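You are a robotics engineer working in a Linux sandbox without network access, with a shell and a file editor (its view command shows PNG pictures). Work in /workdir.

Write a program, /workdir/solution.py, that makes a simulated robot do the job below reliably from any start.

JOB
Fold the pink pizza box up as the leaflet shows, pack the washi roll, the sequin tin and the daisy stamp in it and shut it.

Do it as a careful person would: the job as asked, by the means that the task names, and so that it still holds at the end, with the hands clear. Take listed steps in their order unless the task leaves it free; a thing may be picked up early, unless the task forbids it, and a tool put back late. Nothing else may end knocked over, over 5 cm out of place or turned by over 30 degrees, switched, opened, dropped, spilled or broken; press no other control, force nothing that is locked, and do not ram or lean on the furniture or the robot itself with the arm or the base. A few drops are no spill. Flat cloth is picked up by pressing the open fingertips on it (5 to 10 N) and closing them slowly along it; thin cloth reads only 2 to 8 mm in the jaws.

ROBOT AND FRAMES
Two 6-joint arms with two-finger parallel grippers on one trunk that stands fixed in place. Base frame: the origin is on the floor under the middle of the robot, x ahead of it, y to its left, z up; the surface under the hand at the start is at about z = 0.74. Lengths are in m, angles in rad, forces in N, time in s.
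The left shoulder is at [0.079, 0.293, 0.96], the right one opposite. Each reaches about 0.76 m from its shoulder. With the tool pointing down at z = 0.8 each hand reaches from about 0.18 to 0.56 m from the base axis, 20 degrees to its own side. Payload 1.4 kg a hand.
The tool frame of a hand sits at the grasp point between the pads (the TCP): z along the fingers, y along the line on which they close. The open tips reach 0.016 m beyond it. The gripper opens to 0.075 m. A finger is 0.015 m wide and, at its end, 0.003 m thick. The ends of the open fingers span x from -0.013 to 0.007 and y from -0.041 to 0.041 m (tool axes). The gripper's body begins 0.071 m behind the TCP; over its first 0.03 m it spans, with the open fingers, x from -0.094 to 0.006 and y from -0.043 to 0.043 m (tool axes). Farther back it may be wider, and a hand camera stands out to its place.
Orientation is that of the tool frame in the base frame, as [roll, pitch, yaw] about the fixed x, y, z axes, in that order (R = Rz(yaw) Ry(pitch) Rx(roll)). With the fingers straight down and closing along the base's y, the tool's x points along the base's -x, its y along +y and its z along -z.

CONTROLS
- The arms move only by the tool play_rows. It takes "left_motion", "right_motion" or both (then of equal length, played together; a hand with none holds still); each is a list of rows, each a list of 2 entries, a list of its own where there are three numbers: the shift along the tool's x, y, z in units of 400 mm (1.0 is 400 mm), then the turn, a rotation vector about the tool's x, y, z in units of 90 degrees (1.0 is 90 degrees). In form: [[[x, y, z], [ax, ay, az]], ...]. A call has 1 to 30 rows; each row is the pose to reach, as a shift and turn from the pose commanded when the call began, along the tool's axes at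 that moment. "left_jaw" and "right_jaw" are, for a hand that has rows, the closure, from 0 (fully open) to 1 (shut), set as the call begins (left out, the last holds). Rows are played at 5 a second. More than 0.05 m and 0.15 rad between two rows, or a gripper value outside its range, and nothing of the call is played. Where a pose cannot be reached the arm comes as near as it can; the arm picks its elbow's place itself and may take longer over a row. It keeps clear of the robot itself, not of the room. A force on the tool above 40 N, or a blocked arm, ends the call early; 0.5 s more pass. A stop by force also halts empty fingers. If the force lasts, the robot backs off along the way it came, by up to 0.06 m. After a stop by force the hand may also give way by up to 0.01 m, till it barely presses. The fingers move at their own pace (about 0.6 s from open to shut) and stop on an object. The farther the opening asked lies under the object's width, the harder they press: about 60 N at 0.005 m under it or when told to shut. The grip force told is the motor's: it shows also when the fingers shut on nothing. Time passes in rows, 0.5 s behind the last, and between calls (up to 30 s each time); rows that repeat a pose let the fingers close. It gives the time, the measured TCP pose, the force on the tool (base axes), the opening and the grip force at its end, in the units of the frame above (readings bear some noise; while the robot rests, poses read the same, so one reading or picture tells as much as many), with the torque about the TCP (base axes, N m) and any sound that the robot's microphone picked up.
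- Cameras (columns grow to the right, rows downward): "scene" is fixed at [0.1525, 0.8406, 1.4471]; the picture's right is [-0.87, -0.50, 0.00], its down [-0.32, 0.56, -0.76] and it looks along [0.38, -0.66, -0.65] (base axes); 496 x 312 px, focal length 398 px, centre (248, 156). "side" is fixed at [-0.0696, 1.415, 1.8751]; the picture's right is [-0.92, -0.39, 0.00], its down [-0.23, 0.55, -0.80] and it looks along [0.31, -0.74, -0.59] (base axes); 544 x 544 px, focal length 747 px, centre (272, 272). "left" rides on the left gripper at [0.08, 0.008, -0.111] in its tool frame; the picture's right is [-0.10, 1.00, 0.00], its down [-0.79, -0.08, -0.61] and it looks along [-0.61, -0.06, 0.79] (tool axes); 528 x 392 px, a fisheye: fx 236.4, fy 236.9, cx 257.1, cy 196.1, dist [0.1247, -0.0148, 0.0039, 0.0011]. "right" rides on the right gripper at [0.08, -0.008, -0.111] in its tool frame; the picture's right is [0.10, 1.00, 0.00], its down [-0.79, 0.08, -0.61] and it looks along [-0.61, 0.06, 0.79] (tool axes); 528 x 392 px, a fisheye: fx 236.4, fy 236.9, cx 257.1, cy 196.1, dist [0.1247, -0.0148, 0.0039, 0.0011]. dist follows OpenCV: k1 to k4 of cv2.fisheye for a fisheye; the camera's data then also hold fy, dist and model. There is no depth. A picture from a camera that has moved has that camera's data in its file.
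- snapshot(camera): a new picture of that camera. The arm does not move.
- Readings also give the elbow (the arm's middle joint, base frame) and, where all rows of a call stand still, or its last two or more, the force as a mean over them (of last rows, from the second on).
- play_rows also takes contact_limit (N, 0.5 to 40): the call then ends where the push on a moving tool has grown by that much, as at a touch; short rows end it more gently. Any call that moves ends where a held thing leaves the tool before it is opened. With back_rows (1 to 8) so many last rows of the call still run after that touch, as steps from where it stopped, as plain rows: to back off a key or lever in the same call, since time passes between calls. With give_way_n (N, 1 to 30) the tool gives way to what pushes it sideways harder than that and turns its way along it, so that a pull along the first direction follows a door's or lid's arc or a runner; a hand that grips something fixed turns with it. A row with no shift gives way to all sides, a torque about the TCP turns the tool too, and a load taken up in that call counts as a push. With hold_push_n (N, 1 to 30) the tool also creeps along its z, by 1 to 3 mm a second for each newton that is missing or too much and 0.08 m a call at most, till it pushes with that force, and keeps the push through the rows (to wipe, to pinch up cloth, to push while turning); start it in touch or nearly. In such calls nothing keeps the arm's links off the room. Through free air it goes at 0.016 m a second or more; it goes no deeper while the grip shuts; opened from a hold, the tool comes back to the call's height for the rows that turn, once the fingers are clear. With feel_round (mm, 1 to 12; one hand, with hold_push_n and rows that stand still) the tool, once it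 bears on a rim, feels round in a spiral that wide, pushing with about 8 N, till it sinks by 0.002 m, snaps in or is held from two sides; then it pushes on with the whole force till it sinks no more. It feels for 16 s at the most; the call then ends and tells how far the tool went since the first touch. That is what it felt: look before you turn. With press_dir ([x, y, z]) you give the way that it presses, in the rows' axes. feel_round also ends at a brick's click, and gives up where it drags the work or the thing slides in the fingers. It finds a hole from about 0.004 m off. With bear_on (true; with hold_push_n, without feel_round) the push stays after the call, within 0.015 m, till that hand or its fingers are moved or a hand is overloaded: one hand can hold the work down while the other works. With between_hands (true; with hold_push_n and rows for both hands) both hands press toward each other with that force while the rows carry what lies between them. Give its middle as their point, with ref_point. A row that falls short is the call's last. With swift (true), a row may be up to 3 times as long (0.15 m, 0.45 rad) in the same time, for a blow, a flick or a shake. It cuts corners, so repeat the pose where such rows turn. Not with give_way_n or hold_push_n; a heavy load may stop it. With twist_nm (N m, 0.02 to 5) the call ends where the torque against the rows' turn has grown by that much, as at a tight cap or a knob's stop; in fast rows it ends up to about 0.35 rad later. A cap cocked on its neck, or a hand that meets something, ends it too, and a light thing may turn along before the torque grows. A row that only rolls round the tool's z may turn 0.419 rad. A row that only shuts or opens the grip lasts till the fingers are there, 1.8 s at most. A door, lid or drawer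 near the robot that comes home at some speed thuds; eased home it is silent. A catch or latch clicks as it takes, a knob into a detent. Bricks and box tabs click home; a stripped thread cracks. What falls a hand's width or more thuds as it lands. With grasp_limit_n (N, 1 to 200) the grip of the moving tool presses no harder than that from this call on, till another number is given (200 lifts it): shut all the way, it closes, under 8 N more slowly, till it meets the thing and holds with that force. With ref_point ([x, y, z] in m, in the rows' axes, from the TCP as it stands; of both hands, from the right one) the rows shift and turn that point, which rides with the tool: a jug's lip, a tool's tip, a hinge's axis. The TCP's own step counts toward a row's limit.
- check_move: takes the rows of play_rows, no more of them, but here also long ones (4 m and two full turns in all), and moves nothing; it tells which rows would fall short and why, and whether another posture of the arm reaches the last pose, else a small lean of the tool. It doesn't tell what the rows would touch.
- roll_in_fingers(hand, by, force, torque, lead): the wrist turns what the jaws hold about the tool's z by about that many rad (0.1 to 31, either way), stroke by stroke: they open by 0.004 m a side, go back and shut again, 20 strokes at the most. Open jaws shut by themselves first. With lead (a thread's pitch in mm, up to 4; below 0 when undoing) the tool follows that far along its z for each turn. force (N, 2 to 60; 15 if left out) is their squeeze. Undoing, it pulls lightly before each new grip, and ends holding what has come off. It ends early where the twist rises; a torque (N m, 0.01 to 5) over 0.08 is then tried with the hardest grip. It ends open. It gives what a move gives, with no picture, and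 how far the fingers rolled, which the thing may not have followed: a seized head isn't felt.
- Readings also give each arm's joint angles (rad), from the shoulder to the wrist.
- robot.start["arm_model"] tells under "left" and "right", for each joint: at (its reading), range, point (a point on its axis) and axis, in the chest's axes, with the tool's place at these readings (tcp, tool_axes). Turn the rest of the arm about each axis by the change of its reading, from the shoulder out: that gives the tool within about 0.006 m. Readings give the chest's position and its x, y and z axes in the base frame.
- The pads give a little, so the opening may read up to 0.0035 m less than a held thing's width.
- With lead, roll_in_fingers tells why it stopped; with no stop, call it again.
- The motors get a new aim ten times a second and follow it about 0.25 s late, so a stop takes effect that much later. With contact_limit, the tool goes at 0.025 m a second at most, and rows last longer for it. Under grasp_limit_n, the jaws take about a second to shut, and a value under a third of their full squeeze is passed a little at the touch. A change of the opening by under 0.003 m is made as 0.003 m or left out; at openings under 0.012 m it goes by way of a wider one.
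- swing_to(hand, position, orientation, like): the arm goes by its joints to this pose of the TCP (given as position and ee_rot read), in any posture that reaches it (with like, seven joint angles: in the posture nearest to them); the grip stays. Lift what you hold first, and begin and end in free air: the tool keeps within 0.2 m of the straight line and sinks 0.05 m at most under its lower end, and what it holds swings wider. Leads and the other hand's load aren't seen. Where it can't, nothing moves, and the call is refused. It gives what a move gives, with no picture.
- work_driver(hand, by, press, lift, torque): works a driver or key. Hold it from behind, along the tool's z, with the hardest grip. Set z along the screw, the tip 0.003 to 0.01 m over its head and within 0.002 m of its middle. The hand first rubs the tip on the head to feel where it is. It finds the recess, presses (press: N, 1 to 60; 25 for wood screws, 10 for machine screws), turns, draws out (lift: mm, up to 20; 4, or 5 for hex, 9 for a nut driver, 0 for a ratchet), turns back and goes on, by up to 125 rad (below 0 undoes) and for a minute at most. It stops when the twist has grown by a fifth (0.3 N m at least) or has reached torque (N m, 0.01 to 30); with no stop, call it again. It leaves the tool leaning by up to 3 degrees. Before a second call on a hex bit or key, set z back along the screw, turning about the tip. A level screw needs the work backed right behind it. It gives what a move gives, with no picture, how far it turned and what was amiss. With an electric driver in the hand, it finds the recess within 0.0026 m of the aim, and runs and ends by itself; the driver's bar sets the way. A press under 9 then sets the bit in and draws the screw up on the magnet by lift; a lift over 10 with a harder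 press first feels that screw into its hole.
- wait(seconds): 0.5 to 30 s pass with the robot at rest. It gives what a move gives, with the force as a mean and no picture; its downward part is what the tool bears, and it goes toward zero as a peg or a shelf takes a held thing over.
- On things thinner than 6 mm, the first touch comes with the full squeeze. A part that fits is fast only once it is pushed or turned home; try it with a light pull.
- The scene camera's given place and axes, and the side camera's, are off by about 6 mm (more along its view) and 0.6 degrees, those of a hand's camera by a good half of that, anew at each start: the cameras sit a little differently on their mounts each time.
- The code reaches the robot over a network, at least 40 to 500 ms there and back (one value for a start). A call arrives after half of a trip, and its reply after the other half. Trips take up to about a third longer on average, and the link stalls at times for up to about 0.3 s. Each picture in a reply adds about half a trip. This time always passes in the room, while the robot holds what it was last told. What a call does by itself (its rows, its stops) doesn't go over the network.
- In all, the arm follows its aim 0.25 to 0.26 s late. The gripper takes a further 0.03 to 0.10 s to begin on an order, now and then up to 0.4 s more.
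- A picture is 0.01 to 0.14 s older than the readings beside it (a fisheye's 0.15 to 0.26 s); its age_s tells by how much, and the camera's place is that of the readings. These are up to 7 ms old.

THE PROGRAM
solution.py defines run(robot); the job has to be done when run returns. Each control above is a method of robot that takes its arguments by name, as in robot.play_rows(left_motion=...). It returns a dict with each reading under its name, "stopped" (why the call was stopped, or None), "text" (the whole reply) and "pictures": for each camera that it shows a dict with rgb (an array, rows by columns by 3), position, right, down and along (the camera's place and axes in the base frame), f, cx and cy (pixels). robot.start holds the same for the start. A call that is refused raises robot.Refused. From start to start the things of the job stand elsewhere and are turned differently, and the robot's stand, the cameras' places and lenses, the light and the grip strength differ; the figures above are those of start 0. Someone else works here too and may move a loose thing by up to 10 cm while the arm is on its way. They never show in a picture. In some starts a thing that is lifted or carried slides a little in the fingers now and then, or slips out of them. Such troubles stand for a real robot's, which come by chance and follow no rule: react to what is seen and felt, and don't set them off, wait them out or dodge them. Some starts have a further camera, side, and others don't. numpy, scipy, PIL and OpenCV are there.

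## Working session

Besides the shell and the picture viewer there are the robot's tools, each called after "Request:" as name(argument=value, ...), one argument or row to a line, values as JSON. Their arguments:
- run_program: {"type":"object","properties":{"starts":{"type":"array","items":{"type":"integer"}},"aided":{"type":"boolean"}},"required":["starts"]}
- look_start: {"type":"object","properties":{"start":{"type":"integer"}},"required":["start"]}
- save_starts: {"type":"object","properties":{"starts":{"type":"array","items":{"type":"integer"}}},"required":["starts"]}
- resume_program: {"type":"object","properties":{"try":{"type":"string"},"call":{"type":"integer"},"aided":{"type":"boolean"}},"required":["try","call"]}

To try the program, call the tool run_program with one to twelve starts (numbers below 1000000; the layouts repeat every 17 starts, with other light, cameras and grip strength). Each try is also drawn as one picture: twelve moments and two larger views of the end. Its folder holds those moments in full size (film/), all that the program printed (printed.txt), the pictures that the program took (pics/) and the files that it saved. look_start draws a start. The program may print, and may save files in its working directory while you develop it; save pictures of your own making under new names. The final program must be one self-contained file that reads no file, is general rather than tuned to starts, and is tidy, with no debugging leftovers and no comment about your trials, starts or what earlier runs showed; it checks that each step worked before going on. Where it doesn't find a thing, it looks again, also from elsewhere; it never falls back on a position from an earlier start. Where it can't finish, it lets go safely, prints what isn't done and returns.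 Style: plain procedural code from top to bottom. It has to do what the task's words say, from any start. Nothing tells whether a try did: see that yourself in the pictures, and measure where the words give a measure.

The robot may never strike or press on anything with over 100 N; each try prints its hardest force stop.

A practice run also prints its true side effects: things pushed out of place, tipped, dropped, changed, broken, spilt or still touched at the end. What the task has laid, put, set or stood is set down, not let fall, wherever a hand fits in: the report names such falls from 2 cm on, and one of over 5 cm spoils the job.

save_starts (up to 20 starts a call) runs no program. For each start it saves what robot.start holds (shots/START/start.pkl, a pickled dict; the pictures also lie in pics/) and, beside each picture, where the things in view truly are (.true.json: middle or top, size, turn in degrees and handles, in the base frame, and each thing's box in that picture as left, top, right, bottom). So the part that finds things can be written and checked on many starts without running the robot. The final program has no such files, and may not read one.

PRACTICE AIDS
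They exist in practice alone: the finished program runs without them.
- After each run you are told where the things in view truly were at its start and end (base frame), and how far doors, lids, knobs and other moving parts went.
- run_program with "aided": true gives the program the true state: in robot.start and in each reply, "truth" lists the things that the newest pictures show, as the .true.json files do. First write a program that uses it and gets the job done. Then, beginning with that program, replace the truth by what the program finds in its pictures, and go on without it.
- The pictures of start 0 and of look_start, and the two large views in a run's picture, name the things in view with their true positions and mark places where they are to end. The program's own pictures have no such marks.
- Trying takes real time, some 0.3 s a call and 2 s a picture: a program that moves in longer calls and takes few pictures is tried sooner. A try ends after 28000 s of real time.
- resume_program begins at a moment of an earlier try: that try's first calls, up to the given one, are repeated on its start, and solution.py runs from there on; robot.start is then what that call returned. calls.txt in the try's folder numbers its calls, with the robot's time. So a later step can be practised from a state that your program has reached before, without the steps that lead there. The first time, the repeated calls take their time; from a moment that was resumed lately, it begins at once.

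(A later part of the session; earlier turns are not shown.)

Request:
run_program(
  starts=[99,100,101,102,103,104,105,106,107,108,109,110],
  aided=false,
)

```text
start 99: the program ran to its end; ended at 1403 s after 462 calls; force stops 0; side effects: none; picture: runs/121_start99/film.png
truly, at the start (base frame, m): pink pizza box middle [0.46, 0.279, 0.741], turned -160.0 degrees; washi roll middle [0.593, -0.082, 0.752], turned 99.0 degrees; pink pizza box inside top [0.461, 0.277, 0.743], turned -160.0 degrees; sequin tin middle [0.518, -0.07, 0.752], turned 111.0 degrees; daisy stamp middle [0.45, -0.101, 0.753], turned 91.0 degrees; pink pizza box right back ear middle [0.398, 0.157, 0.741], turned to 0.0 degrees (shut 90.0, open 0.0); pink pizza box right side middle [0.366, 0.244, 0.741], turned to -0.0 degrees (shut 90.0, open 0.0); pink pizza box right lid wing middle [0.439, 0.075, 0.741], turned to 0.0 degrees (shut 90.0, open 0.0); pink pizza box right front ear middle [0.333, 0.333, 0.741], turned to -0.0 degrees (shut 90.0, open 0.0); pink pizza box back wall middle [0.492, 0.191, 0.741], turned to -0.0 degrees (shut 90.0, open 0.0); goods tray middle [0.52, -0.082, 0.746], turned 99.0 degrees; pink pizza box lid middle [0.522, 0.108, 0.741], turned to 0.0 degrees (shut 90.0, open 0.0); pink pizza box front wall middle [0.428, 0.366, 0.741], turned to -0.0 degrees (shut 90.0, open 0.0); pink pizza box wall top middle [0.419, 0.392, 0.741], turned to -0.0 degrees (shut 90.0, open 0.0); pink pizza box lid flap middle [0.551, 0.03, 0.741], turned to 0.0 degrees (shut 90.0, open 0.0); pink pizza box inner wall middle [0.41, 0.417, 0.741], turned to 0.0 degrees (shut 90.0, open 0.0)
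truly, at the end (base frame, m): pink pizza box middle [0.419, 0.169, 0.741], turned 8.0 degrees; washi roll middle [0.413, 0.206, 0.751], turned 175.0 degrees; pink pizza box inside top [0.419, 0.171, 0.743], turned 8.0 degrees; sequin tin middle [0.395, 0.154, 0.751], turned -161.0 degrees; pink pizza box left back ear middle [0.36, 0.227, 0.766], turned to 89.4 degrees (shut 90.0, open 0.0); pink pizza box left front ear middle [0.382, 0.097, 0.766], turned to 89.6 degrees (shut 90.0, open 0.0); pink pizza box back wall middle [0.409, 0.239, 0.766], turned to 87.3 degrees (shut 90.0, open 0.0); pink pizza box wall top middle [0.429, 0.104, 0.79], turned to 87.9 degrees (shut 90.0, open 0.0); pink pizza box front wall middle [0.429, 0.101, 0.766], turned to 89.4 degrees (shut 90.0, open 0.0); pink pizza box inner wall middle [0.428, 0.108, 0.766], turned to 91.3 degrees (shut 90.0, open 0.0); pink pizza box lid flap middle [0.428, 0.112, 0.771], turned to 87.2 degrees (shut 90.0, open 0.0); pink pizza box right back ear middle [0.459, 0.242, 0.766], turned to 89.4 degrees (shut 90.0, open 0.0); pink pizza box left side middle [0.343, 0.158, 0.766], turned to 89.2 degrees (shut 90.0, open 0.0); pink pizza box left lid wing middle [0.347, 0.163, 0.772], turned to 89.4 degrees (shut 90.0, open 0.0); pink pizza box lid middle [0.418, 0.176, 0.79], turned to 92.4 degrees (shut 90.0, open 0.0); pink pizza box right front ear middle [0.476, 0.111, 0.766], turned to 89.6 degrees (shut 90.0, open 0.0)
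truly, parts that move: pink pizza box right back ear turns from 90 (shut) to 0 (open) degrees: 0 at the start, -13.5 to 148.1 on the way, 89.4 at the end; pink pizza box right side turns from 90 (shut) to 0 (open) degrees: -0 at the start, -0 to 142.7 on the way, 89.2 at the end; pink pizza box right lid wing turns from 90 (shut) to 0 (open) degrees: 0 at the start, 0 to 151.6 on the way, 89.8 at the end; pink pizza box right front ear turns from 90 (shut) to 0 (open) degrees: -0 at the start, -13.3 to 148.1 on the way, 89.6 at the end; pink pizza box back wall turns from 90 (shut) to 0 (open) degrees: -0 at the start, -1.5 to 90.5 on the way, 87.3 at the end; pink pizza box lid turns from 90 (shut) to 0 (open) degrees: 0 at the start, -0.8 to 92.4 on the way, 92.4 at the end; pink pizza box front wall turns from 90 (shut) to 0 (open) degrees: -0 at the start, -0.4 to 90.9 on the way, 89.4 at the end; pink pizza box wall top turns from 90 (shut) to 0 (open) degrees: -0 at the start, -0.2 to 97.5 on the way, 87.9 at the end

start 100: the program ran to its end; ended at 1386 s after 500 calls; force stops 0; side effects: none; picture: runs/121_start100/film.png
truly, at the start (base frame, m): pink pizza box middle [0.452, 0.18, 0.741], turned -19.0 degrees; washi roll middle [0.454, -0.085, 0.752], turned -117.0 degrees; pink pizza box inside top [0.453, 0.181, 0.743], turned -19.0 degrees; sequin tin middle [0.507, -0.139, 0.752], turned -105.0 degrees; daisy stamp middle [0.58, -0.155, 0.753], turned -125.0 degrees; pink pizza box left front ear middle [0.326, 0.123, 0.741], turned to -0.0 degrees (shut 90.0, open 0.0); pink pizza box left side middle [0.357, 0.213, 0.741], turned to -0.0 degrees (shut 90.0, open 0.0); pink pizza box front wall middle [0.422,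 0.092, 0.741], turned to -0.0 degrees (shut 90.0, open 0.0); pink pizza box wall top middle [0.413, 0.066, 0.741], turned to -0.0 degrees (shut 90.0, open 0.0); pink pizza box inner wall middle [0.404, 0.04, 0.741], turned to 0.0 degrees (shut 90.0, open 0.0); goods tray middle [0.512, -0.129, 0.746], turned -117.0 degrees; pink pizza box left back ear middle [0.388, 0.3, 0.741], turned to 0.0 degrees (shut 90.0, open 0.0); pink pizza box right front ear middle [0.516, 0.057, 0.741], turned to -0.0 degrees (shut 90.0, open 0.0); pink pizza box back wall middle [0.483, 0.268, 0.741], turned to -0.0 degrees (shut 90.0, open 0.0); pink pizza box right side middle [0.547, 0.146, 0.741], turned to -0.0 degrees (shut 90.0, open 0.0); pink pizza box left lid wing middle [0.428, 0.383, 0.741], turned to 0.0 degrees (shut 90.0, open 0.0)
truly, at the end (base frame, m): pink pizza box middle [0.406, 0.17, 0.741], turned 8.0 degrees; pink pizza box inside top [0.406, 0.172, 0.743], turned 8.0 degrees; daisy stamp middle [0.431, 0.165, 0.752], turned 174.0 degrees; pink pizza box left back ear middle [0.347, 0.228, 0.766], turned to 89.4 degrees (shut 90.0, open 0.0); pink pizza box left front ear middle [0.369, 0.098, 0.766], turned to 89.6 degrees (shut 90.0, open 0.0); pink pizza box back wall middle [0.396, 0.239, 0.766], turned to 87.3 degrees (shut 90.0, open 0.0); pink pizza box wall top middle [0.416, 0.104, 0.79], turned to 87.9 degrees (shut 90.0, open 0.0); pink pizza box front wall middle [0.416, 0.101, 0.766], turned to 89.4 degrees (shut 90.0, open 0.0); pink pizza box inner wall middle [0.415, 0.108, 0.766], turned to 91.2 degrees (shut 90.0, open 0.0); pink pizza box lid flap middle [0.415, 0.113, 0.77], turned to 87.1 degrees (shut 90.0, open 0.0); pink pizza box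 left side middle [0.33, 0.159, 0.766], turned to 89.3 degrees (shut 90.0, open 0.0); pink pizza box left lid wing middle [0.334, 0.163, 0.772], turned to 87.8 degrees (shut 90.0, open 0.0); pink pizza box lid middle [0.405, 0.177, 0.79], turned to 92.5 degrees (shut 90.0, open 0.0); pink pizza box right front ear middle [0.463, 0.112, 0.766], turned to 89.6 degrees (shut 90.0, open 0.0); goods tray middle [0.512, -0.122, 0.746], turned -118.0 degrees; pink pizza box right lid wing middle [0.477, 0.185, 0.772], turned to 90.3 degrees (shut 90.0, open 0.0)
truly, parts that move: pink pizza box left front ear turns from 90 (shut) to 0 (open) degrees: -0 at the start, -12.2 to 148.3 on the way, 89.6 at the end; pink pizza box left side turns from 90 (shut) to 0 (open) degrees: -0 at the start, -0 to 142.2 on the way, 89.3 at the end; pink pizza box front wall turns from 90 (shut) to 0 (open) degrees: -0 at the start, -0 to 91.3 on the way, 89.4 at the end; pink pizza box wall top turns from 90 (shut) to 0 (open) degrees: -0 at the start, -0.3 to 97.9 on the way, 87.9 at the end; pink pizza box inner wall turns from 90 (shut) to 0 (open) degrees: 0 at the start, 0 to 109.1 on the way, 91.2 at the end; pink pizza box left back ear turns from 90 (shut) to 0 (open) degrees: 0 at the start, -12.5 to 148 on the way, 89.4 at the end; pink pizza box right front ear turns from 90 (shut) to 0 (open) degrees: -0 at the start, -11 to 148.1 on the way, 89.6 at the end; pink pizza box back wall turns from 90 (shut) to 0 (open) degrees: -0 at the start, -1.1 to 90.5 on the way, 87.3 at the end

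start 101: the program ran to its end; ended at 1330 s after 441 calls; force stops 0; side effects: none; picture: runs/121_start101/film.png
truly, at the start (base frame, m): pink pizza box middle [0.401, 0.193, 0.741], turned -96.0 degrees; washi roll middle [0.477, -0.075, 0.752], turned -171.0 degrees; pink pizza box inside top [0.403, 0.193, 0.743], turned -96.0 degrees; sequin tin middle [0.465, -0.15, 0.752], turned -159.0 degrees; daisy stamp middle [0.497, -0.217, 0.753], turned -179.0 degrees; goods tray middle [0.477, -0.148, 0.746], turned -171.0 degrees; pink pizza box front wall middle [0.308, 0.203, 0.741], turned to -0.0 degrees (shut 90.0, open 0.0); pink pizza box wall top middle [0.281, 0.205, 0.741], turned to -0.0 degrees (shut 90.0, open 0.0); pink pizza box right front ear middle [0.296, 0.103, 0.741], turned to -0.0 degrees (shut 90.0, open 0.0); pink pizza box inner wall middle [0.254, 0.208, 0.741], turned to 0.0 degrees (shut 90.0, open 0.0); pink pizza box right side middle [0.391, 0.093, 0.741], turned to -0.0 degrees (shut 90.0, open 0.0); pink pizza box left front ear middle [0.317, 0.303, 0.741], turned to -0.0 degrees (shut 90.0, open 0.0); pink pizza box left side middle [0.411, 0.293, 0.741], turned to -0.0 degrees (shut 90.0, open 0.0); pink pizza box back wall middle [0.494, 0.184, 0.741], turned to -0.0 degrees (shut 90.0, open 0.0); pink pizza box right back ear middle [0.483, 0.084, 0.741], turned to 0.0 degrees (shut 90.0, open 0.0); pink pizza box left back ear middle [0.504, 0.284, 0.741], turned to 0.0 degrees (shut 90.0, open 0.0)
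truly, at the end (base frame, m): pink pizza box middle [0.421, 0.171, 0.741], turned 9.0 degrees; washi roll middle [0.409, 0.212, 0.751], turned -103.0 degrees; sequin tin middle [0.392, 0.162, 0.751], turned -63.0 degrees; daisy stamp middle [0.452, 0.166, 0.752], turned 176.0 degrees; pink pizza box left back ear middle [0.361, 0.229, 0.766], turned to 89.6 degrees (shut 90.0, open 0.0); pink pizza box left front ear middle [0.384, 0.099, 0.766], turned to 89.6 degrees (shut 90.0, open 0.0); pink pizza box back wall middle [0.41, 0.24, 0.766], turned to 89.9 degrees (shut 90.0, open 0.0); pink pizza box wall top middle [0.431, 0.106, 0.79], turned to 86.3 degrees (shut 90.0, open 0.0); pink pizza box front wall middle [0.432, 0.103, 0.766], turned to 89.4 degrees (shut 90.0, open 0.0); pink pizza box inner wall middle [0.43, 0.11, 0.766], turned to 92.9 degrees (shut 90.0, open 0.0); pink pizza box lid flap middle [0.43, 0.113, 0.766], turned to 88.5 degrees (shut 90.0, open 0.0); pink pizza box left side middle [0.345, 0.159, 0.766], turned to 89.3 degrees (shut 90.0, open 0.0); pink pizza box left lid wing middle [0.349, 0.162, 0.77], turned to 88.0 degrees (shut 90.0, open 0.0); pink pizza box lid middle [0.42, 0.176, 0.788], turned to 91.7 degrees (shut 90.0, open 0.0); pink pizza box right front ear middle [0.478, 0.114, 0.766], turned to 89.6 degrees (shut 90.0, open 0.0); goods tray middle [0.479, -0.152, 0.746], turned -171.0 degrees
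truly, parts that move: pink pizza box front wall turns from 90 (shut) to 0 (open) degrees: -0 at the start, -0.4 to 90.9 on the way, 89.4 at the end; pink pizza box wall top turns from 90 (shut) to 0 (open) degrees: -0 at the start, -0.3 to 97.4 on the way, 86.3 at the end; pink pizza box right front ear turns from 90 (shut) to 0 (open) degrees: -0 at the start, -12.3 to 147.8 on the way, 89.6 at the end; pink pizza box inner wall turns from 90 (shut) to 0 (open) degrees: 0 at the start, 0 to 107.6 on the way, 92.9 at the end; pink pizza box right side turns from 90 (shut) to 0 (open) degrees: -0 at the start, -0 to 142.2 on the way, 89.3 at the end; pink pizza box left front ear turns from 90 (shut) to 0 (open) degrees: -0 at the start, -13.5 to 148 on the way, 89.6 at the end; pink pizza box left side turns from 90 (shut) to 0 (open) degrees: -0 at the start, -0.1 to 142.8 on the way, 89.3 at the end; pink pizza box back wall turns from 90 (shut) to 0 (open) degrees: -0 at the start, -0.8 to 90.6 on the way, 89.9 at the end

start 102: the program ran to its end; ended at 1392 s after 461 calls; force stops 0; side effects: none; picture: runs/121_start102/film.png
truly, at the start (base frame, m): pink pizza box middle [0.422, 0.224, 0.741], turned -38.0 degrees; washi roll middle [0.449, -0.203, 0.752], turned 47.0 degrees; pink pizza box inside top [0.423, 0.226, 0.743], turned -38.0 degrees; sequin tin middle [0.412, -0.137, 0.752], turned 59.0 degrees; daisy stamp middle [0.346, -0.102, 0.753], turned 39.0 degrees; goods tray middle [0.404, -0.145, 0.746], turned 47.0 degrees; pink pizza box inner wall middle [0.331, 0.108, 0.741], turned to 0.0 degrees (shut 90.0, open 0.0); pink pizza box wall top middle [0.347, 0.129, 0.741], turned to -0.0 degrees (shut 90.0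, open 0.0); pink pizza box front wall middle [0.364, 0.151, 0.741], turned to -0.0 degrees (shut 90.0, open 0.0); pink pizza box left front ear middle [0.284, 0.212, 0.741], turned to -0.0 degrees (shut 90.0, open 0.0); pink pizza box right front ear middle [0.442, 0.088, 0.741], turned to -0.0 degrees (shut 90.0, open 0.0); pink pizza box left side middle [0.343, 0.286, 0.741], turned to -0.0 degrees (shut 90.0, open 0.0); pink pizza box right side middle [0.501, 0.162, 0.741], turned to -0.0 degrees (shut 90.0, open 0.0); pink pizza box back wall middle [0.479, 0.298, 0.741], turned to -0.0 degrees (shut 90.0, open 0.0); pink pizza box left back ear middle [0.4, 0.359, 0.741], turned to 0.0 degrees (shut 90.0, open 0.0); pink pizza box right back ear middle [0.558, 0.235, 0.741], turned to 0.0 degrees (shut 90.0, open 0.0)
truly, at the end (base frame, m): pink pizza box middle [0.419, 0.171, 0.741], turned 9.0 degrees; washi roll middle [0.408, 0.211, 0.751], turned 132.0 degrees; sequin tin middle [0.392, 0.163, 0.751], turned 134.0 degrees; pink pizza box left front ear middle [0.382, 0.099, 0.766], turned to 89.6 degrees (shut 90.0, open 0.0); pink pizza box left back ear middle [0.359, 0.229, 0.766], turned to 89.6 degrees (shut 90.0, open 0.0); pink pizza box back wall middle [0.408, 0.24, 0.766], turned to 89.6 degrees (shut 90.0, open 0.0); pink pizza box wall top middle [0.429, 0.106, 0.79], turned to 86.5 degrees (shut 90.0, open 0.0); goods tray middle [0.405, -0.142, 0.746], turned 47.0 degrees; pink pizza box front wall middle [0.429, 0.103, 0.766], turned to 89.4 degrees (shut 90.0, open 0.0); pink pizza box inner wall middle [0.428, 0.11, 0.766], turned to 92.7 degrees (shut 90.0, open 0.0); pink pizza box lid flap middle [0.427, 0.113, 0.769], turned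 to 89.2 degrees (shut 90.0, open 0.0); pink pizza box right back ear middle [0.458, 0.244, 0.766], turned to 89.6 degrees (shut 90.0, open 0.0); pink pizza box left side middle [0.343, 0.159, 0.766], turned to 89.2 degrees (shut 90.0, open 0.0); pink pizza box left lid wing middle [0.347, 0.163, 0.771], turned to 88.5 degrees (shut 90.0, open 0.0); pink pizza box lid middle [0.418, 0.176, 0.789], turned to 90.9 degrees (shut 90.0, open 0.0); pink pizza box right front ear middle [0.476, 0.113, 0.766], turned to 89.6 degrees (shut 90.0, open 0.0)
truly, parts that move: pink pizza box inner wall turns from 90 (shut) to 0 (open) degrees: 0 at the start, 0 to 108.9 on the way, 92.7 at the end; pink pizza box wall top turns from 90 (shut) to 0 (open) degrees: -0 at the start, -0.3 to 97.4 on the way, 86.5 at the end; pink pizza box front wall turns from 90 (shut) to 0 (open) degrees: -0 at the start, -0 to 91.1 on the way, 89.4 at the end; pink pizza box left front ear turns from 90 (shut) to 0 (open) degrees: -0 at the start, -12 to 148.1 on the way, 89.6 at the end; pink pizza box right front ear turns from 90 (shut) to 0 (open) degrees: -0 at the start, -12.5 to 147.8 on the way, 89.6 at the end; pink pizza box left side turns from 90 (shut) to 0 (open) degrees: -0 at the start, -0 to 142.1 on the way, 89.2 at the end; pink pizza box right side turns from 90 (shut) to 0 (open) degrees: -0 at the start, -0 to 142.3 on the way, 89.2 at the end; pink pizza box back wall turns from 90 (shut) to 0 (open) degrees: -0 at the start, -0.8 to 90.6 on the way, 89.6 at the end

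start 103: the program ran to its end; ended at 1397 s after 472 calls; force stops 0; side effects: none; picture: runs/121_start103/film.png
truly, at the start (base frame, m): pink pizza box middle [0.448, 0.274, 0.741], turned -7.0 degrees; washi roll middle [0.357, -0.138, 0.752], turned -96.0 degrees; pink pizza box inside top [0.449, 0.276, 0.743], turned -7.0 degrees; sequin tin middle [0.427, -0.169, 0.752], turned -84.0 degrees; daisy stamp middle [0.5, -0.157, 0.753], turned -104.0 degrees; goods tray middle [0.428, -0.157, 0.746], turned -96.0 degrees; pink pizza box left front ear middle [0.337, 0.192, 0.741], turned to -0.0 degrees (shut 90.0, open 0.0); pink pizza box left side middle [0.348, 0.286, 0.741], turned to -0.0 degrees (shut 90.0, open 0.0); pink pizza box inner wall middle [0.431, 0.128, 0.741], turned to 0.0 degrees (shut 90.0, open 0.0); pink pizza box wall top middle [0.434, 0.154, 0.741], turned to -0.0 degrees (shut 90.0, open 0.0); pink pizza box front wall middle [0.437, 0.182, 0.741], turned to -0.0 degrees (shut 90.0, open 0.0); pink pizza box left back ear middle [0.36, 0.378, 0.741], turned to 0.0 degrees (shut 90.0, open 0.0); pink pizza box right front ear middle [0.537, 0.168, 0.741], turned to -0.0 degrees (shut 90.0, open 0.0); pink pizza box back wall middle [0.46, 0.367, 0.741], turned to -0.0 degrees (shut 90.0, open 0.0); pink pizza box right side middle [0.548, 0.262, 0.741], turned to -0.0 degrees (shut 90.0, open 0.0); pink pizza box left lid wing middle [0.381, 0.468, 0.741], turned to 0.0 degrees (shut 90.0, open 0.0)
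truly, at the end (base frame, m): pink pizza box middle [0.415, 0.175, 0.741], turned 9.0 degrees; washi roll middle [0.407, 0.214, 0.751], turned -26.0 degrees; pink pizza box inside top [0.414, 0.177, 0.743], turned 9.0 degrees; sequin tin middle [0.386, 0.168, 0.751], turned 11.0 degrees; pink pizza box left back ear middle [0.356, 0.233, 0.766], turned to 89.6 degrees (shut 90.0, open 0.0); pink pizza box left front ear middle [0.377, 0.103, 0.766], turned to 89.6 degrees (shut 90.0, open 0.0); pink pizza box back wall middle [0.404, 0.244, 0.766], turned to 89.8 degrees (shut 90.0, open 0.0); pink pizza box wall top middle [0.425, 0.11, 0.79], turned to 87.1 degrees (shut 90.0, open 0.0); pink pizza box front wall middle [0.425, 0.107, 0.766], turned to 89.4 degrees (shut 90.0, open 0.0); pink pizza box inner wall middle [0.424, 0.114, 0.766], turned to 92.0 degrees (shut 90.0, open 0.0); pink pizza box lid flap middle [0.423, 0.117, 0.767], turned to 88.9 degrees (shut 90.0, open 0.0); pink pizza box right back ear middle [0.454, 0.248, 0.766], turned to 89.6 degrees (shut 90.0, open 0.0); goods tray middle [0.429, -0.154, 0.746], turned -97.0 degrees; pink pizza box left side middle [0.339, 0.164, 0.766], turned to 89.3 degrees (shut 90.0, open 0.0); pink pizza box left lid wing middle [0.343, 0.167, 0.77], turned to 88.9 degrees (shut 90.0, open 0.0); pink pizza box lid middle [0.414, 0.18, 0.788], turned to 91.3 degrees (shut 90.0, open 0.0)
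truly, parts that move: pink pizza box left front ear turns from 90 (shut) to 0 (open) degrees: -0 at the start, -12.8 to 148 on the way, 89.6 at the end; pink pizza box left side turns from 90 (shut) to 0 (open) degrees: -0 at the start, -0 to 142.5 on the way, 89.3 at the end; pink pizza box inner wall turns from 90 (shut) to 0 (open) degrees: 0 at the start, 0 to 107.8 on the way, 92 at the end; pink pizza box wall top turns from 90 (shut) to 0 (open) degrees: -0 at the start, -0.3 to 97.4 on the way, 87.1 at the end; pink pizza box front wall turns from 90 (shut) to 0 (open) degrees: -0 at the start, -0.3 to 91 on the way, 89.4 at the end; pink pizza box left back ear turns from 90 (shut) to 0 (open) degrees: 0 at the start, -13.1 to 147.9 on the way, 89.6 at the end; pink pizza box right front ear turns from 90 (shut) to 0 (open) degrees: -0 at the start, -11.3 to 147.8 on the way, 89.6 at the end; pink pizza box back wall turns from 90 (shut) to 0 (open) degrees: -0 at the start, -1.3 to 90.5 on the way, 89.8 at the end

start 104: the program ran to its end; ended at 1468 s after 504 calls; force stops 0; side effects: none; picture: runs/121_start104/film.png
truly, at the start (base frame, m): pink pizza box middle [0.424, 0.111, 0.741], turned 28.0 degrees; washi roll middle [0.486, -0.208, 0.752], turned 128.0 degrees; pink pizza box inside top [0.423, 0.112, 0.743], turned 28.0 degrees; sequin tin middle [0.414, -0.234, 0.752], turned 140.0 degrees; daisy stamp middle [0.37, -0.294, 0.753], turned 120.0 degrees; goods tray middle [0.422, -0.243, 0.746], turned 128.0 degrees; pink pizza box left side middle [0.335, 0.064, 0.741], turned to -0.0 degrees (shut 90.0, open 0.0); pink pizza box left back ear middle [0.292, 0.146, 0.741], turned to 0.0 degrees (shut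 90.0, open 0.0); pink pizza box left front ear middle [0.379, -0.02, 0.741], turned to -0.0 degrees (shut 90.0, open 0.0); pink pizza box back wall middle [0.38, 0.193, 0.741], turned to -0.0 degrees (shut 90.0, open 0.0); pink pizza box left lid wing middle [0.258, 0.232, 0.741], turned to 0.0 degrees (shut 90.0, open 0.0); pink pizza box front wall middle [0.467, 0.028, 0.741], turned to -0.0 degrees (shut 90.0, open 0.0); pink pizza box wall top middle [0.48, 0.004, 0.741], turned to -0.0 degrees (shut 90.0, open 0.0); pink pizza box lid middle [0.339, 0.271, 0.741], turned to 0.0 degrees (shut 90.0, open 0.0); pink pizza box inner wall middle [0.492, -0.02, 0.741], turned to 0.0 degrees (shut 90.0, open 0.0); pink pizza box right side middle [0.513, 0.157, 0.741], turned to -0.0 degrees (shut 90.0, open 0.0)
truly, at the end (base frame, m): pink pizza box middle [0.421, 0.17, 0.741], turned 9.0 degrees; washi roll middle [0.411, 0.21, 0.751], turned -147.0 degrees; pink pizza box inside top [0.421, 0.172, 0.743], turned 9.0 degrees; sequin tin middle [0.4, 0.156, 0.751], turned -116.0 degrees; daisy stamp middle [0.453, 0.163, 0.752], turned 174.0 degrees; pink pizza box left back ear middle [0.362, 0.227, 0.766], turned to 89.6 degrees (shut 90.0, open 0.0); pink pizza box left front ear middle [0.385, 0.097, 0.766], turned to 89.6 degrees (shut 90.0, open 0.0); pink pizza box back wall middle [0.41, 0.238, 0.766], turned to 89.8 degrees (shut 90.0, open 0.0); pink pizza box wall top middle [0.432, 0.105, 0.79], turned to 87.3 degrees (shut 90.0, open 0.0); pink pizza box front wall middle [0.432, 0.102, 0.766], turned to 89.4 degrees (shut 90.0, open 0.0); pink pizza box right back ear middle [0.46, 0.243, 0.766], turned to 89.6 degrees (shut 90.0, open 0.0); pink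 pizza box inner wall middle [0.431, 0.109, 0.766], turned to 91.8 degrees (shut 90.0, open 0.0); pink pizza box lid flap middle [0.431, 0.112, 0.769], turned to 89.3 degrees (shut 90.0, open 0.0); pink pizza box lid middle [0.42, 0.175, 0.789], turned to 90.8 degrees (shut 90.0, open 0.0); pink pizza box left side middle [0.345, 0.158, 0.766], turned to 89.2 degrees (shut 90.0, open 0.0); pink pizza box left lid wing middle [0.349, 0.161, 0.771], turned to 88.3 degrees (shut 90.0, open 0.0)
truly, parts that move: pink pizza box left side turns from 90 (shut) to 0 (open) degrees: -0 at the start, -0 to 141.9 on the way, 89.2 at the end; pink pizza box left back ear turns from 90 (shut) to 0 (open) degrees: 0 at the start, -11.9 to 148.3 on the way, 89.6 at the end; pink pizza box left front ear turns from 90 (shut) to 0 (open) degrees: -0 at the start, -11.6 to 147.7 on the way, 89.6 at the end; pink pizza box back wall turns from 90 (shut) to 0 (open) degrees: -0 at the start, -1.2 to 90.5 on the way, 89.8 at the end; pink pizza box left lid wing turns from 90 (shut) to 0 (open) degrees: 0 at the start, -1.7 to 150.5 on the way, 88.3 at the end; pink pizza box front wall turns from 90 (shut) to 0 (open) degrees: -0 at the start, -0.8 to 91 on the way, 89.4 at the end; pink pizza box wall top turns from 90 (shut) to 0 (open) degrees: -0 at the start, -0.2 to 97.3 on the way, 87.3 at the end; pink pizza box lid turns from 90 (shut) to 0 (open) degrees: 0 at the start, -1.7 to 90.8 on the way, 90.8 at the end

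start 105: the program ran to its end; ended at 1409 s after 516 calls; force stops 1, the hardest at 40 N; side effects: none; picture: runs/121_start105/film.png
truly, at the start (base frame, m): pink pizza box middle [0.443, 0.106, 0.741], turned -74.0 degrees; washi roll middle [0.613, -0.11, 0.752], turned -172.0 degrees; pink pizza box inside top [0.444, 0.106, 0.743], turned -74.0 degrees; sequin tin middle [0.599, -0.185, 0.752], turned -160.0 degrees; daisy stamp middle [0.629, -0.253, 0.753], turned -180.0 degrees; pink pizza box wall top middle [0.326, 0.073, 0.741], turned to -0.0 degrees (shut 90.0, open 0.0); pink pizza box left front ear middle [0.324, 0.177, 0.741], turned to -0.0 degrees (shut 90.0, open 0.0); pink pizza box inner wall middle [0.3, 0.066, 0.741], turned to -0.0 degrees (shut 90.0, open 0.0); pink pizza box front wall middle [0.353, 0.081, 0.741], turned to -0.0 degrees (shut 90.0, open 0.0); pink pizza box left side middle [0.416, 0.203, 0.741], turned to -0.0 degrees (shut 90.0, open 0.0); pink pizza box right front ear middle [0.378, -0.017, 0.741], turned to -0.0 degrees (shut 90.0, open 0.0); pink pizza box right side middle [0.469, 0.009, 0.741], turned to -0.0 degrees (shut 90.0, open 0.0); pink pizza box left back ear middle [0.505, 0.227, 0.741], turned to 0.0 degrees (shut 90.0, open 0.0); pink pizza box back wall middle [0.532, 0.131, 0.741], turned to -0.0 degrees (shut 90.0, open 0.0); goods tray middle [0.611, -0.183, 0.746], turned -172.0 degrees; pink pizza box right back ear middle [0.559, 0.034, 0.741], turned to 0.0 degrees (shut 90.0, open 0.0)
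truly, at the end (base frame, m): pink pizza box middle [0.422, 0.171, 0.741], turned 9.0 degrees; washi roll middle [0.41, 0.208, 0.751], turned -104.0 degrees; sequin tin middle [0.394, 0.16, 0.751], turned -56.0 degrees; daisy stamp middle [0.459, 0.158, 0.752], turned 174.0 degrees; pink pizza box left back ear middle [0.363, 0.229, 0.766], turned to 89.6 degrees (shut 90.0, open 0.0); pink pizza box back wall middle [0.411, 0.24, 0.766], turned to 89.9 degrees (shut 90.0, open 0.0); pink pizza box wall top middle [0.432, 0.106, 0.79], turned to 85.9 degrees (shut 90.0, open 0.0); pink pizza box front wall middle [0.432, 0.103, 0.766], turned to 89.4 degrees (shut 90.0, open 0.0); pink pizza box inner wall middle [0.431, 0.11, 0.766], turned to 93.2 degrees (shut 90.0, open 0.0); pink pizza box lid flap middle [0.431, 0.113, 0.767], turned to 88.8 degrees (shut 90.0, open 0.0); pink pizza box left side middle [0.346, 0.16, 0.766], turned to 89.3 degrees (shut 90.0, open 0.0); pink pizza box left lid wing middle [0.35, 0.163, 0.77], turned to 88.3 degrees (shut 90.0, open 0.0); pink pizza box lid middle [0.421, 0.176, 0.788], turned to 91.4 degrees (shut 90.0, open 0.0); pink pizza box right side middle [0.498, 0.183, 0.766], turned to 89.3 degrees (shut 90.0, open 0.0); goods tray middle [0.612, -0.183, 0.746], turned -172.0 degrees
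truly, parts that move: pink pizza box wall top turns from 90 (shut) to 0 (open) degrees: -0 at the start, -0.3 to 95.2 on the way, 85.9 at the end; pink pizza box left front ear turns from 90 (shut) to 0 (open) degrees: -0 at the start, -11.1 to 148.2 on the way, 89.6 at the end; pink pizza box inner wall turns from 90 (shut) to 0 (open) degrees: -0 at the start, -0 to 110 on the way, 93.2 at the end; pink pizza box front wall turns from 90 (shut) to 0 (open) degrees: -0 at the start, -0.8 to 91.8 on the way, 89.4 at the end; pink pizza box left side turns from 90 (shut) to 0 (open) degrees: -0 at the start, -0.1 to 141.6 on the way, 89.3 at the end; pink pizza box right front ear turns from 90 (shut) to 0 (open) degrees: -0 at the start, -11.6 to 148.1 on the way, 89.6 at the end; pink pizza box right side turns from 90 (shut) to 0 (open) degrees: -0 at the start, -0.1 to 141.9 on the way, 89.3 at the end; pink pizza box left back ear turns from 90 (shut) to 0 (open) degrees: 0 at the start, -11.4 to 148.1 on the way, 89.6 at the end
Tried to fold the left side up, but the card wasn't between the fingers.
Tried to roll the inner wall over, but a move ended early (stopped in row 2 (right hand): the force on the tool passed its limit at 40 N (the readings are from after the stop); the commanded pose is now the measured one).
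Tried to pack the daisy stamp, but the daisy stamp wasn't squarely between the fingers.

start 106: the program ran to its end; ended at 1216 s after 450 calls; force stops 0; side effects: none; picture: runs/121_start106/film.png
truly, at the start (base frame, m): pink pizza box middle [0.273, 0.241, 0.741], turned -45.0 degrees; washi roll middle [0.293, -0.051, 0.752], turned -103.0 degrees; pink pizza box inside top [0.274, 0.243, 0.743], turned -45.0 degrees; sequin tin middle [0.357, -0.091, 0.752], turned -91.0 degrees; daisy stamp middle [0.432, -0.088, 0.753], turned -111.0 degrees; pink pizza box right side middle [0.344, 0.17, 0.741], turned to -0.0 degrees (shut 90.0, open 0.0); pink pizza box right back ear middle [0.41, 0.236, 0.741], turned to 0.0 degrees (shut 90.0, open 0.0); pink pizza box back wall middle [0.339, 0.307, 0.741], turned to -0.0 degrees (shut 90.0, open 0.0); pink pizza box right front ear middle [0.277, 0.103, 0.741], turned to -0.0 degrees (shut 90.0, open 0.0); pink pizza box front wall middle [0.207, 0.176, 0.741], turned to -0.0 degrees (shut 90.0, open 0.0); pink pizza box wall top middle [0.188, 0.156, 0.741], turned to -0.0 degrees (shut 90.0, open 0.0); pink pizza box left side middle [0.202, 0.313, 0.741], turned to -0.0 degrees (shut 90.0, open 0.0); pink pizza box right lid wing middle [0.467, 0.308, 0.741], turned to 0.0 degrees (shut 90.0, open 0.0); pink pizza box lid middle [0.401, 0.37, 0.741], turned to 0.0 degrees (shut 90.0, open 0.0); pink pizza box left back ear middle [0.268, 0.378, 0.741], turned to 0.0 degrees (shut 90.0, open 0.0); pink pizza box inner wall middle [0.168, 0.137, 0.741], turned to -0.0 degrees (shut 90.0, open 0.0)
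truly, at the end (base frame, m): pink pizza box middle [0.419, 0.17, 0.741], turned 9.0 degrees; washi roll middle [0.412, 0.209, 0.751], turned -57.0 degrees; pink pizza box inside top [0.419, 0.172, 0.743], turned 9.0 degrees; sequin tin middle [0.392, 0.166, 0.751], turned -9.0 degrees; daisy stamp middle [0.45, 0.164, 0.752], turned 174.0 degrees; goods tray middle [0.367, -0.082, 0.746], turned -103.0 degrees; pink pizza box left back ear middle [0.36, 0.228, 0.766], turned to 89.4 degrees (shut 90.0, open 0.0); pink pizza box left front ear middle [0.382, 0.098, 0.766], turned to 89.6 degrees (shut 90.0, open 0.0); pink pizza box back wall middle [0.409, 0.24, 0.766], turned to 87.2 degrees (shut 90.0, open 0.0); pink pizza box wall top middle [0.429, 0.105, 0.79], turned to 86.0 degrees (shut 90.0, open 0.0); pink pizza box front wall middle [0.43, 0.102, 0.766], turned to 89.4 degrees (shut 90.0, open 0.0); pink pizza box lid flap middle [0.428, 0.113, 0.772], turned to 87.8 degrees (shut 90.0, open 0.0); pink pizza box inner wall middle [0.429, 0.109, 0.766], turned to 93.1 degrees (shut 90.0, open 0.0); pink pizza box right back ear middle [0.458, 0.243, 0.766], turned to 89.4 degrees (shut 90.0, open 0.0); pink pizza box left side middle [0.343, 0.159, 0.766], turned to 89.2 degrees (shut 90.0, open 0.0); pink pizza box lid middle [0.418, 0.178, 0.791], turned to 91.6 degrees (shut 90.0, open 0.0)
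truly, parts that move: pink pizza box right side turns from 90 (shut) to 0 (open) degrees: -0 at the start, -0 to 142.3 on the way, 89.2 at the end; pink pizza box right back ear turns from 90 (shut) to 0 (open) degrees: 0 at the start, -12.8 to 148.2 on the way, 89.4 at the end; pink pizza box back wall turns from 90 (shut) to 0 (open) degrees: -0 at the start, -1.1 to 90.5 on the way, 87.2 at the end; pink pizza box right front ear turns from 90 (shut) to 0 (open) degrees: -0 at the start, -12.5 to 147.8 on the way, 89.6 at the end; pink pizza box front wall turns from 90 (shut) to 0 (open) degrees: -0 at the start, -0.9 to 91.4 on the way, 89.4 at the end; pink pizza box wall top turns from 90 (shut) to 0 (open) degrees: -0 at the start, -0.2 to 97.6 on the way, 86 at the end; pink pizza box left side turns from 90 (shut) to 0 (open) degrees: -0 at the start, -0 to 141.2 on the way, 89.2 at the end; pink pizza box right lid wing turns from 90 (shut) to 0 (open) degrees: 0 at the start, -0.3 to 151.7 on the way, 89.7 at the end

start 107: the program ran to its end; ended at 1337 s after 473 calls; force stops 0; side effects: none; picture: runs/121_start107/film.png
truly, at the start (base frame, m): pink pizza box middle [0.51, 0.081, 0.741], turned -46.0 degrees; washi roll middle [0.491, -0.198, 0.752], turned -138.0 degrees; pink pizza box inside top [0.511, 0.082, 0.743], turned -46.0 degrees; sequin tin middle [0.522, -0.267, 0.752], turned -126.0 degrees; daisy stamp middle [0.586, -0.307, 0.753], turned -146.0 degrees; pink pizza box left front ear middle [0.372, 0.088, 0.741], turned to -0.0 degrees (shut 90.0, open 0.0); pink pizza box left side middle [0.441, 0.154, 0.741], turned to -0.0 degrees (shut 90.0, open 0.0); pink pizza box wall top middle [0.423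, -0.002, 0.741], turned to -0.0 degrees (shut 90.0, open 0.0); pink pizza box inner wall middle [0.403, -0.021, 0.741], turned to 0.0 degrees (shut 90.0, open 0.0); pink pizza box front wall middle [0.443, 0.017, 0.741], turned to -0.0 degrees (shut 90.0, open 0.0); pink pizza box left back ear middle [0.508, 0.218, 0.741], turned to 0.0 degrees (shut 90.0, open 0.0); pink pizza box right front ear middle [0.511, -0.057, 0.741], turned to -0.0 degrees (shut 90.0, open 0.0); goods tray middle [0.531, -0.259, 0.746], turned -138.0 degrees; pink pizza box back wall middle [0.578, 0.145, 0.741], turned to -0.0 degrees (shut 90.0, open 0.0); pink pizza box right side middle [0.58, 0.008, 0.741], turned to -0.0 degrees (shut 90.0, open 0.0); pink pizza box left lid wing middle [0.581, 0.273, 0.741], turned to 0.0 degrees (shut 90.0, open 0.0)
truly, at the end (base frame, m): pink pizza box middle [0.418, 0.175, 0.741], turned 9.0 degrees; pink pizza box inside top [0.417, 0.177, 0.743], turned 9.0 degrees; sequin tin middle [0.39, 0.165, 0.751], turned -15.0 degrees; pink pizza box left back ear middle [0.358, 0.232, 0.766], turned to 89.6 degrees (shut 90.0, open 0.0); pink pizza box back wall middle [0.406, 0.243, 0.766], turned to 89.9 degrees (shut 90.0, open 0.0); pink pizza box left front ear middle [0.382, 0.102, 0.766], turned to 89.6 degrees (shut 90.0, open 0.0); pink pizza box wall top middle [0.429, 0.11, 0.79], turned to 87.1 degrees (shut 90.0, open 0.0); pink pizza box front wall middle [0.429, 0.106, 0.766], turned to 89.4 degrees (shut 90.0, open 0.0); pink pizza box right back ear middle [0.456, 0.248, 0.766], turned to 89.6 degrees (shut 90.0, open 0.0); pink pizza box inner wall middle [0.428, 0.113, 0.766], turned to 92.1 degrees (shut 90.0, open 0.0);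 pink pizza box lid flap middle [0.427, 0.117, 0.768], turned to 89.1 degrees (shut 90.0, open 0.0); pink pizza box lid middle [0.417, 0.18, 0.788], turned to 91.1 degrees (shut 90.0, open 0.0); pink pizza box left side middle [0.342, 0.162, 0.766], turned to 89.3 degrees (shut 90.0, open 0.0); pink pizza box left lid wing middle [0.346, 0.165, 0.77], turned to 88.2 degrees (shut 90.0, open 0.0); pink pizza box right front ear middle [0.475, 0.118, 0.766], turned to 89.6 degrees (shut 90.0, open 0.0); pink pizza box right lid wing middle [0.488, 0.189, 0.77], turned to 89.9 degrees (shut 90.0, open 0.0)
truly, parts that move: pink pizza box left front ear turns from 90 (shut) to 0 (open) degrees: -0 at the start, -12.2 to 148.6 on the way, 89.6 at the end; pink pizza box left side turns from 90 (shut) to 0 (open) degrees: -0 at the start, -0.1 to 142.2 on the way, 89.3 at the end; pink pizza box wall top turns from 90 (shut) to 0 (open) degrees: -0 at the start, -0.3 to 97.8 on the way, 87.1 at the end; pink pizza box inner wall turns from 90 (shut) to 0 (open) degrees: 0 at the start, 0 to 109.5 on the way, 92.1 at the end; pink pizza box front wall turns from 90 (shut) to 0 (open) degrees: -0 at the start, -0.1 to 91.6 on the way, 89.4 at the end; pink pizza box left back ear turns from 90 (shut) to 0 (open) degrees: 0 at the start, -12.5 to 148.1 on the way, 89.6 at the end; pink pizza box right front ear turns from 90 (shut) to 0 (open) degrees: -0 at the start, -11.1 to 147.8 on the way, 89.6 at the end; pink pizza box back wall turns from 90 (shut) to 0 (open) degrees: -0 at the start, -0.8 to 90.6 on the way, 89.9 at the end

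start 108: the program ran to its end; ended at 1272 s after 452 calls; force stops 0; side effects: none; picture: runs/121_start108/film.png
truly, at the start (base frame, m): pink pizza box middle [0.466, 0.123, 0.741], turned -88.0 degrees; washi roll middle [0.392, -0.301, 0.752], turned -34.0 degrees; pink pizza box inside top [0.467, 0.123, 0.743], turned -88.0 degrees; sequin tin middle [0.453, -0.255, 0.752], turned -22.0 degrees; daisy stamp middle [0.477, -0.185, 0.753], turned -42.0 degrees; pink pizza box inner wall middle [0.318, 0.117, 0.741], turned to 0.0 degrees (shut 90.0, open 0.0); pink pizza box wall top middle [0.345, 0.118, 0.741], turned to -0.0 degrees (shut 90.0, open 0.0); pink pizza box front wall middle [0.373, 0.119, 0.741], turned to -0.0 degrees (shut 90.0, open 0.0); pink pizza box right front ear middle [0.375, 0.019, 0.741], turned to -0.0 degrees (shut 90.0, open 0.0); pink pizza box left front ear middle [0.367, 0.22, 0.741], turned to -0.0 degrees (shut 90.0, open 0.0); goods tray middle [0.443, -0.249, 0.746], turned -34.0 degrees; pink pizza box right side middle [0.47, 0.023, 0.741], turned to -0.0 degrees (shut 90.0, open 0.0); pink pizza box left side middle [0.462, 0.224, 0.741], turned to -0.0 degrees (shut 90.0, open 0.0); pink pizza box back wall middle [0.559, 0.127, 0.741], turned to -0.0 degrees (shut 90.0, open 0.0); pink pizza box right back ear middle [0.563, 0.027, 0.741], turned to 0.0 degrees (shut 90.0, open 0.0); pink pizza box left back ear middle [0.554, 0.228, 0.741], turned to 0.0 degrees (shut 90.0, open 0.0)
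truly, at the end (base frame, m): pink pizza box middle [0.42, 0.172, 0.741], turned 9.0 degrees; daisy stamp middle [0.454, 0.166, 0.752], turned -6.0 degrees; pink pizza box left back ear middle [0.36, 0.23, 0.766], turned to 89.6 degrees (shut 90.0, open 0.0); pink pizza box left front ear middle [0.383, 0.1, 0.766], turned to 89.6 degrees (shut 90.0, open 0.0); pink pizza box back wall middle [0.409, 0.24, 0.766], turned to 90.0 degrees (shut 90.0, open 0.0); pink pizza box wall top middle [0.43, 0.107, 0.79], turned to 86.5 degrees (shut 90.0, open 0.0); pink pizza box front wall middle [0.43, 0.104, 0.766], turned to 89.4 degrees (shut 90.0, open 0.0); pink pizza box inner wall middle [0.429, 0.111, 0.766], turned to 92.6 degrees (shut 90.0, open 0.0); pink pizza box right back ear middle [0.459, 0.245, 0.766], turned to 89.6 degrees (shut 90.0, open 0.0); pink pizza box lid flap middle [0.429, 0.114, 0.768], turned to 89.2 degrees (shut 90.0, open 0.0); pink pizza box left side middle [0.344, 0.16, 0.766], turned to 89.3 degrees (shut 90.0, open 0.0); pink pizza box left lid wing middle [0.347, 0.163, 0.77], turned to 88.1 degrees (shut 90.0, open 0.0); pink pizza box lid middle [0.419, 0.177, 0.788], turned to 91.0 degrees (shut 90.0, open 0.0); pink pizza box right front ear middle [0.477, 0.114, 0.766], turned to 89.6 degrees (shut 90.0, open 0.0); pink pizza box right lid wing middle [0.49, 0.186, 0.77], turned to 90.3 degrees (shut 90.0, open 0.0); pink pizza box right side middle [0.495, 0.184, 0.766], turned to 89.3 degrees (shut 90.0, open 0.0)
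truly, parts that move: pink pizza box inner wall turns from 90 (shut) to 0 (open) degrees: 0 at the start, 0 to 109.6 on the way, 92.6 at the end; pink pizza box wall top turns from 90 (shut) to 0 (open) degrees: -0 at the start, -0.3 to 97.5 on the way, 86.5 at the end; pink pizza box front wall turns from 90 (shut) to 0 (open) degrees: -0 at the start, -0 to 91.2 on the way, 89.4 at the end; pink pizza box right front ear turns from 90 (shut) to 0 (open) degrees: -0 at the start, -12.6 to 147.6 on the way, 89.6 at the end; pink pizza box left front ear turns from 90 (shut) to 0 (open) degrees: -0 at the start, -11.9 to 148.5 on the way, 89.6 at the end; pink pizza box right side turns from 90 (shut) to 0 (open) degrees: -0 at the start, -0 to 142.4 on the way, 89.3 at the end; pink pizza box left side turns from 90 (shut) to 0 (open) degrees: -0 at the start, -0 to 142 on the way, 89.3 at the end; pink pizza box back wall turns from 90 (shut) to 0 (open) degrees: -0 at the start, -0.8 to 90.5 on the way, 90 at the end

start 109: the program ran to its end; ended at 1227 s after 456 calls; force stops 0; side effects: none; picture: runs/121_start109/film.png
truly, at the start (base frame, m): pink pizza box middle [0.382, 0.184, 0.741], turned -71.0 degrees; washi roll middle [0.404, -0.13, 0.752], turned 86.0 degrees; pink pizza box inside top [0.384, 0.185, 0.743], turned -71.0 degrees; sequin tin middle [0.334, -0.101, 0.752], turned 98.0 degrees; daisy stamp middle [0.261, -0.116, 0.753], turned 78.0 degrees; pink pizza box front wall middle [0.294, 0.154, 0.741], turned to -0.0 degrees (shut 90.0, open 0.0); pink pizza box wall top middle [0.269, 0.145, 0.741], turned to -0.0 degrees (shut 90.0, open 0.0); pink pizza box inner wall middle [0.243, 0.136, 0.741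], turned to 0.0 degrees (shut 90.0, open 0.0); pink pizza box right front ear middle [0.326, 0.058, 0.741], turned to -0.0 degrees (shut 90.0, open 0.0); pink pizza box left front ear middle [0.26, 0.248, 0.741], turned to -0.0 degrees (shut 90.0, open 0.0); pink pizza box right side middle [0.416, 0.089, 0.741], turned to -0.0 degrees (shut 90.0, open 0.0); goods tray middle [0.333, -0.113, 0.746], turned 86.0 degrees; pink pizza box left side middle [0.349, 0.279, 0.741], turned to -0.0 degrees (shut 90.0, open 0.0); pink pizza box back wall middle [0.471, 0.215, 0.741], turned to -0.0 degrees (shut 90.0, open 0.0); pink pizza box right back ear middle [0.503, 0.12, 0.741], turned to 0.0 degrees (shut 90.0, open 0.0); pink pizza box left back ear middle [0.437, 0.31, 0.741], turned to 0.0 degrees (shut 90.0, open 0.0)
truly, at the end (base frame, m): pink pizza box middle [0.418, 0.168, 0.741], turned 9.0 degrees; washi roll middle [0.412, 0.207, 0.751], turned 162.0 degrees; pink pizza box inside top [0.418, 0.17, 0.743], turned 9.0 degrees; sequin tin middle [0.394, 0.155, 0.751], turned 178.0 degrees; daisy stamp middle [0.45, 0.162, 0.752], turned -7.0 degrees; goods tray middle [0.332, -0.11, 0.746], turned 87.0 degrees; pink pizza box left back ear middle [0.359, 0.226, 0.766], turned to 89.6 degrees (shut 90.0, open 0.0); pink pizza box left front ear middle [0.381, 0.096, 0.766], turned to 89.6 degrees (shut 90.0, open 0.0); pink pizza box back wall middle [0.408, 0.237, 0.766], turned to 89.9 degrees (shut 90.0, open 0.0); pink pizza box wall top middle [0.428, 0.103, 0.79], turned to 87.8 degrees (shut 90.0, open 0.0); pink pizza box front wall middle [0.429, 0.1, 0.766], turned to 89.4 degrees (shut 90.0, open 0.0); pink pizza box inner wall middle [0.427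, 0.107, 0.766], turned to 91.4 degrees (shut 90.0, open 0.0); pink pizza box lid flap middle [0.427, 0.11, 0.768], turned to 89.1 degrees (shut 90.0, open 0.0); pink pizza box right back ear middle [0.458, 0.241, 0.766], turned to 89.6 degrees (shut 90.0, open 0.0); pink pizza box left side middle [0.342, 0.157, 0.766], turned to 89.3 degrees (shut 90.0, open 0.0); pink pizza box left lid wing middle [0.346, 0.16, 0.77], turned to 88.8 degrees (shut 90.0, open 0.0)
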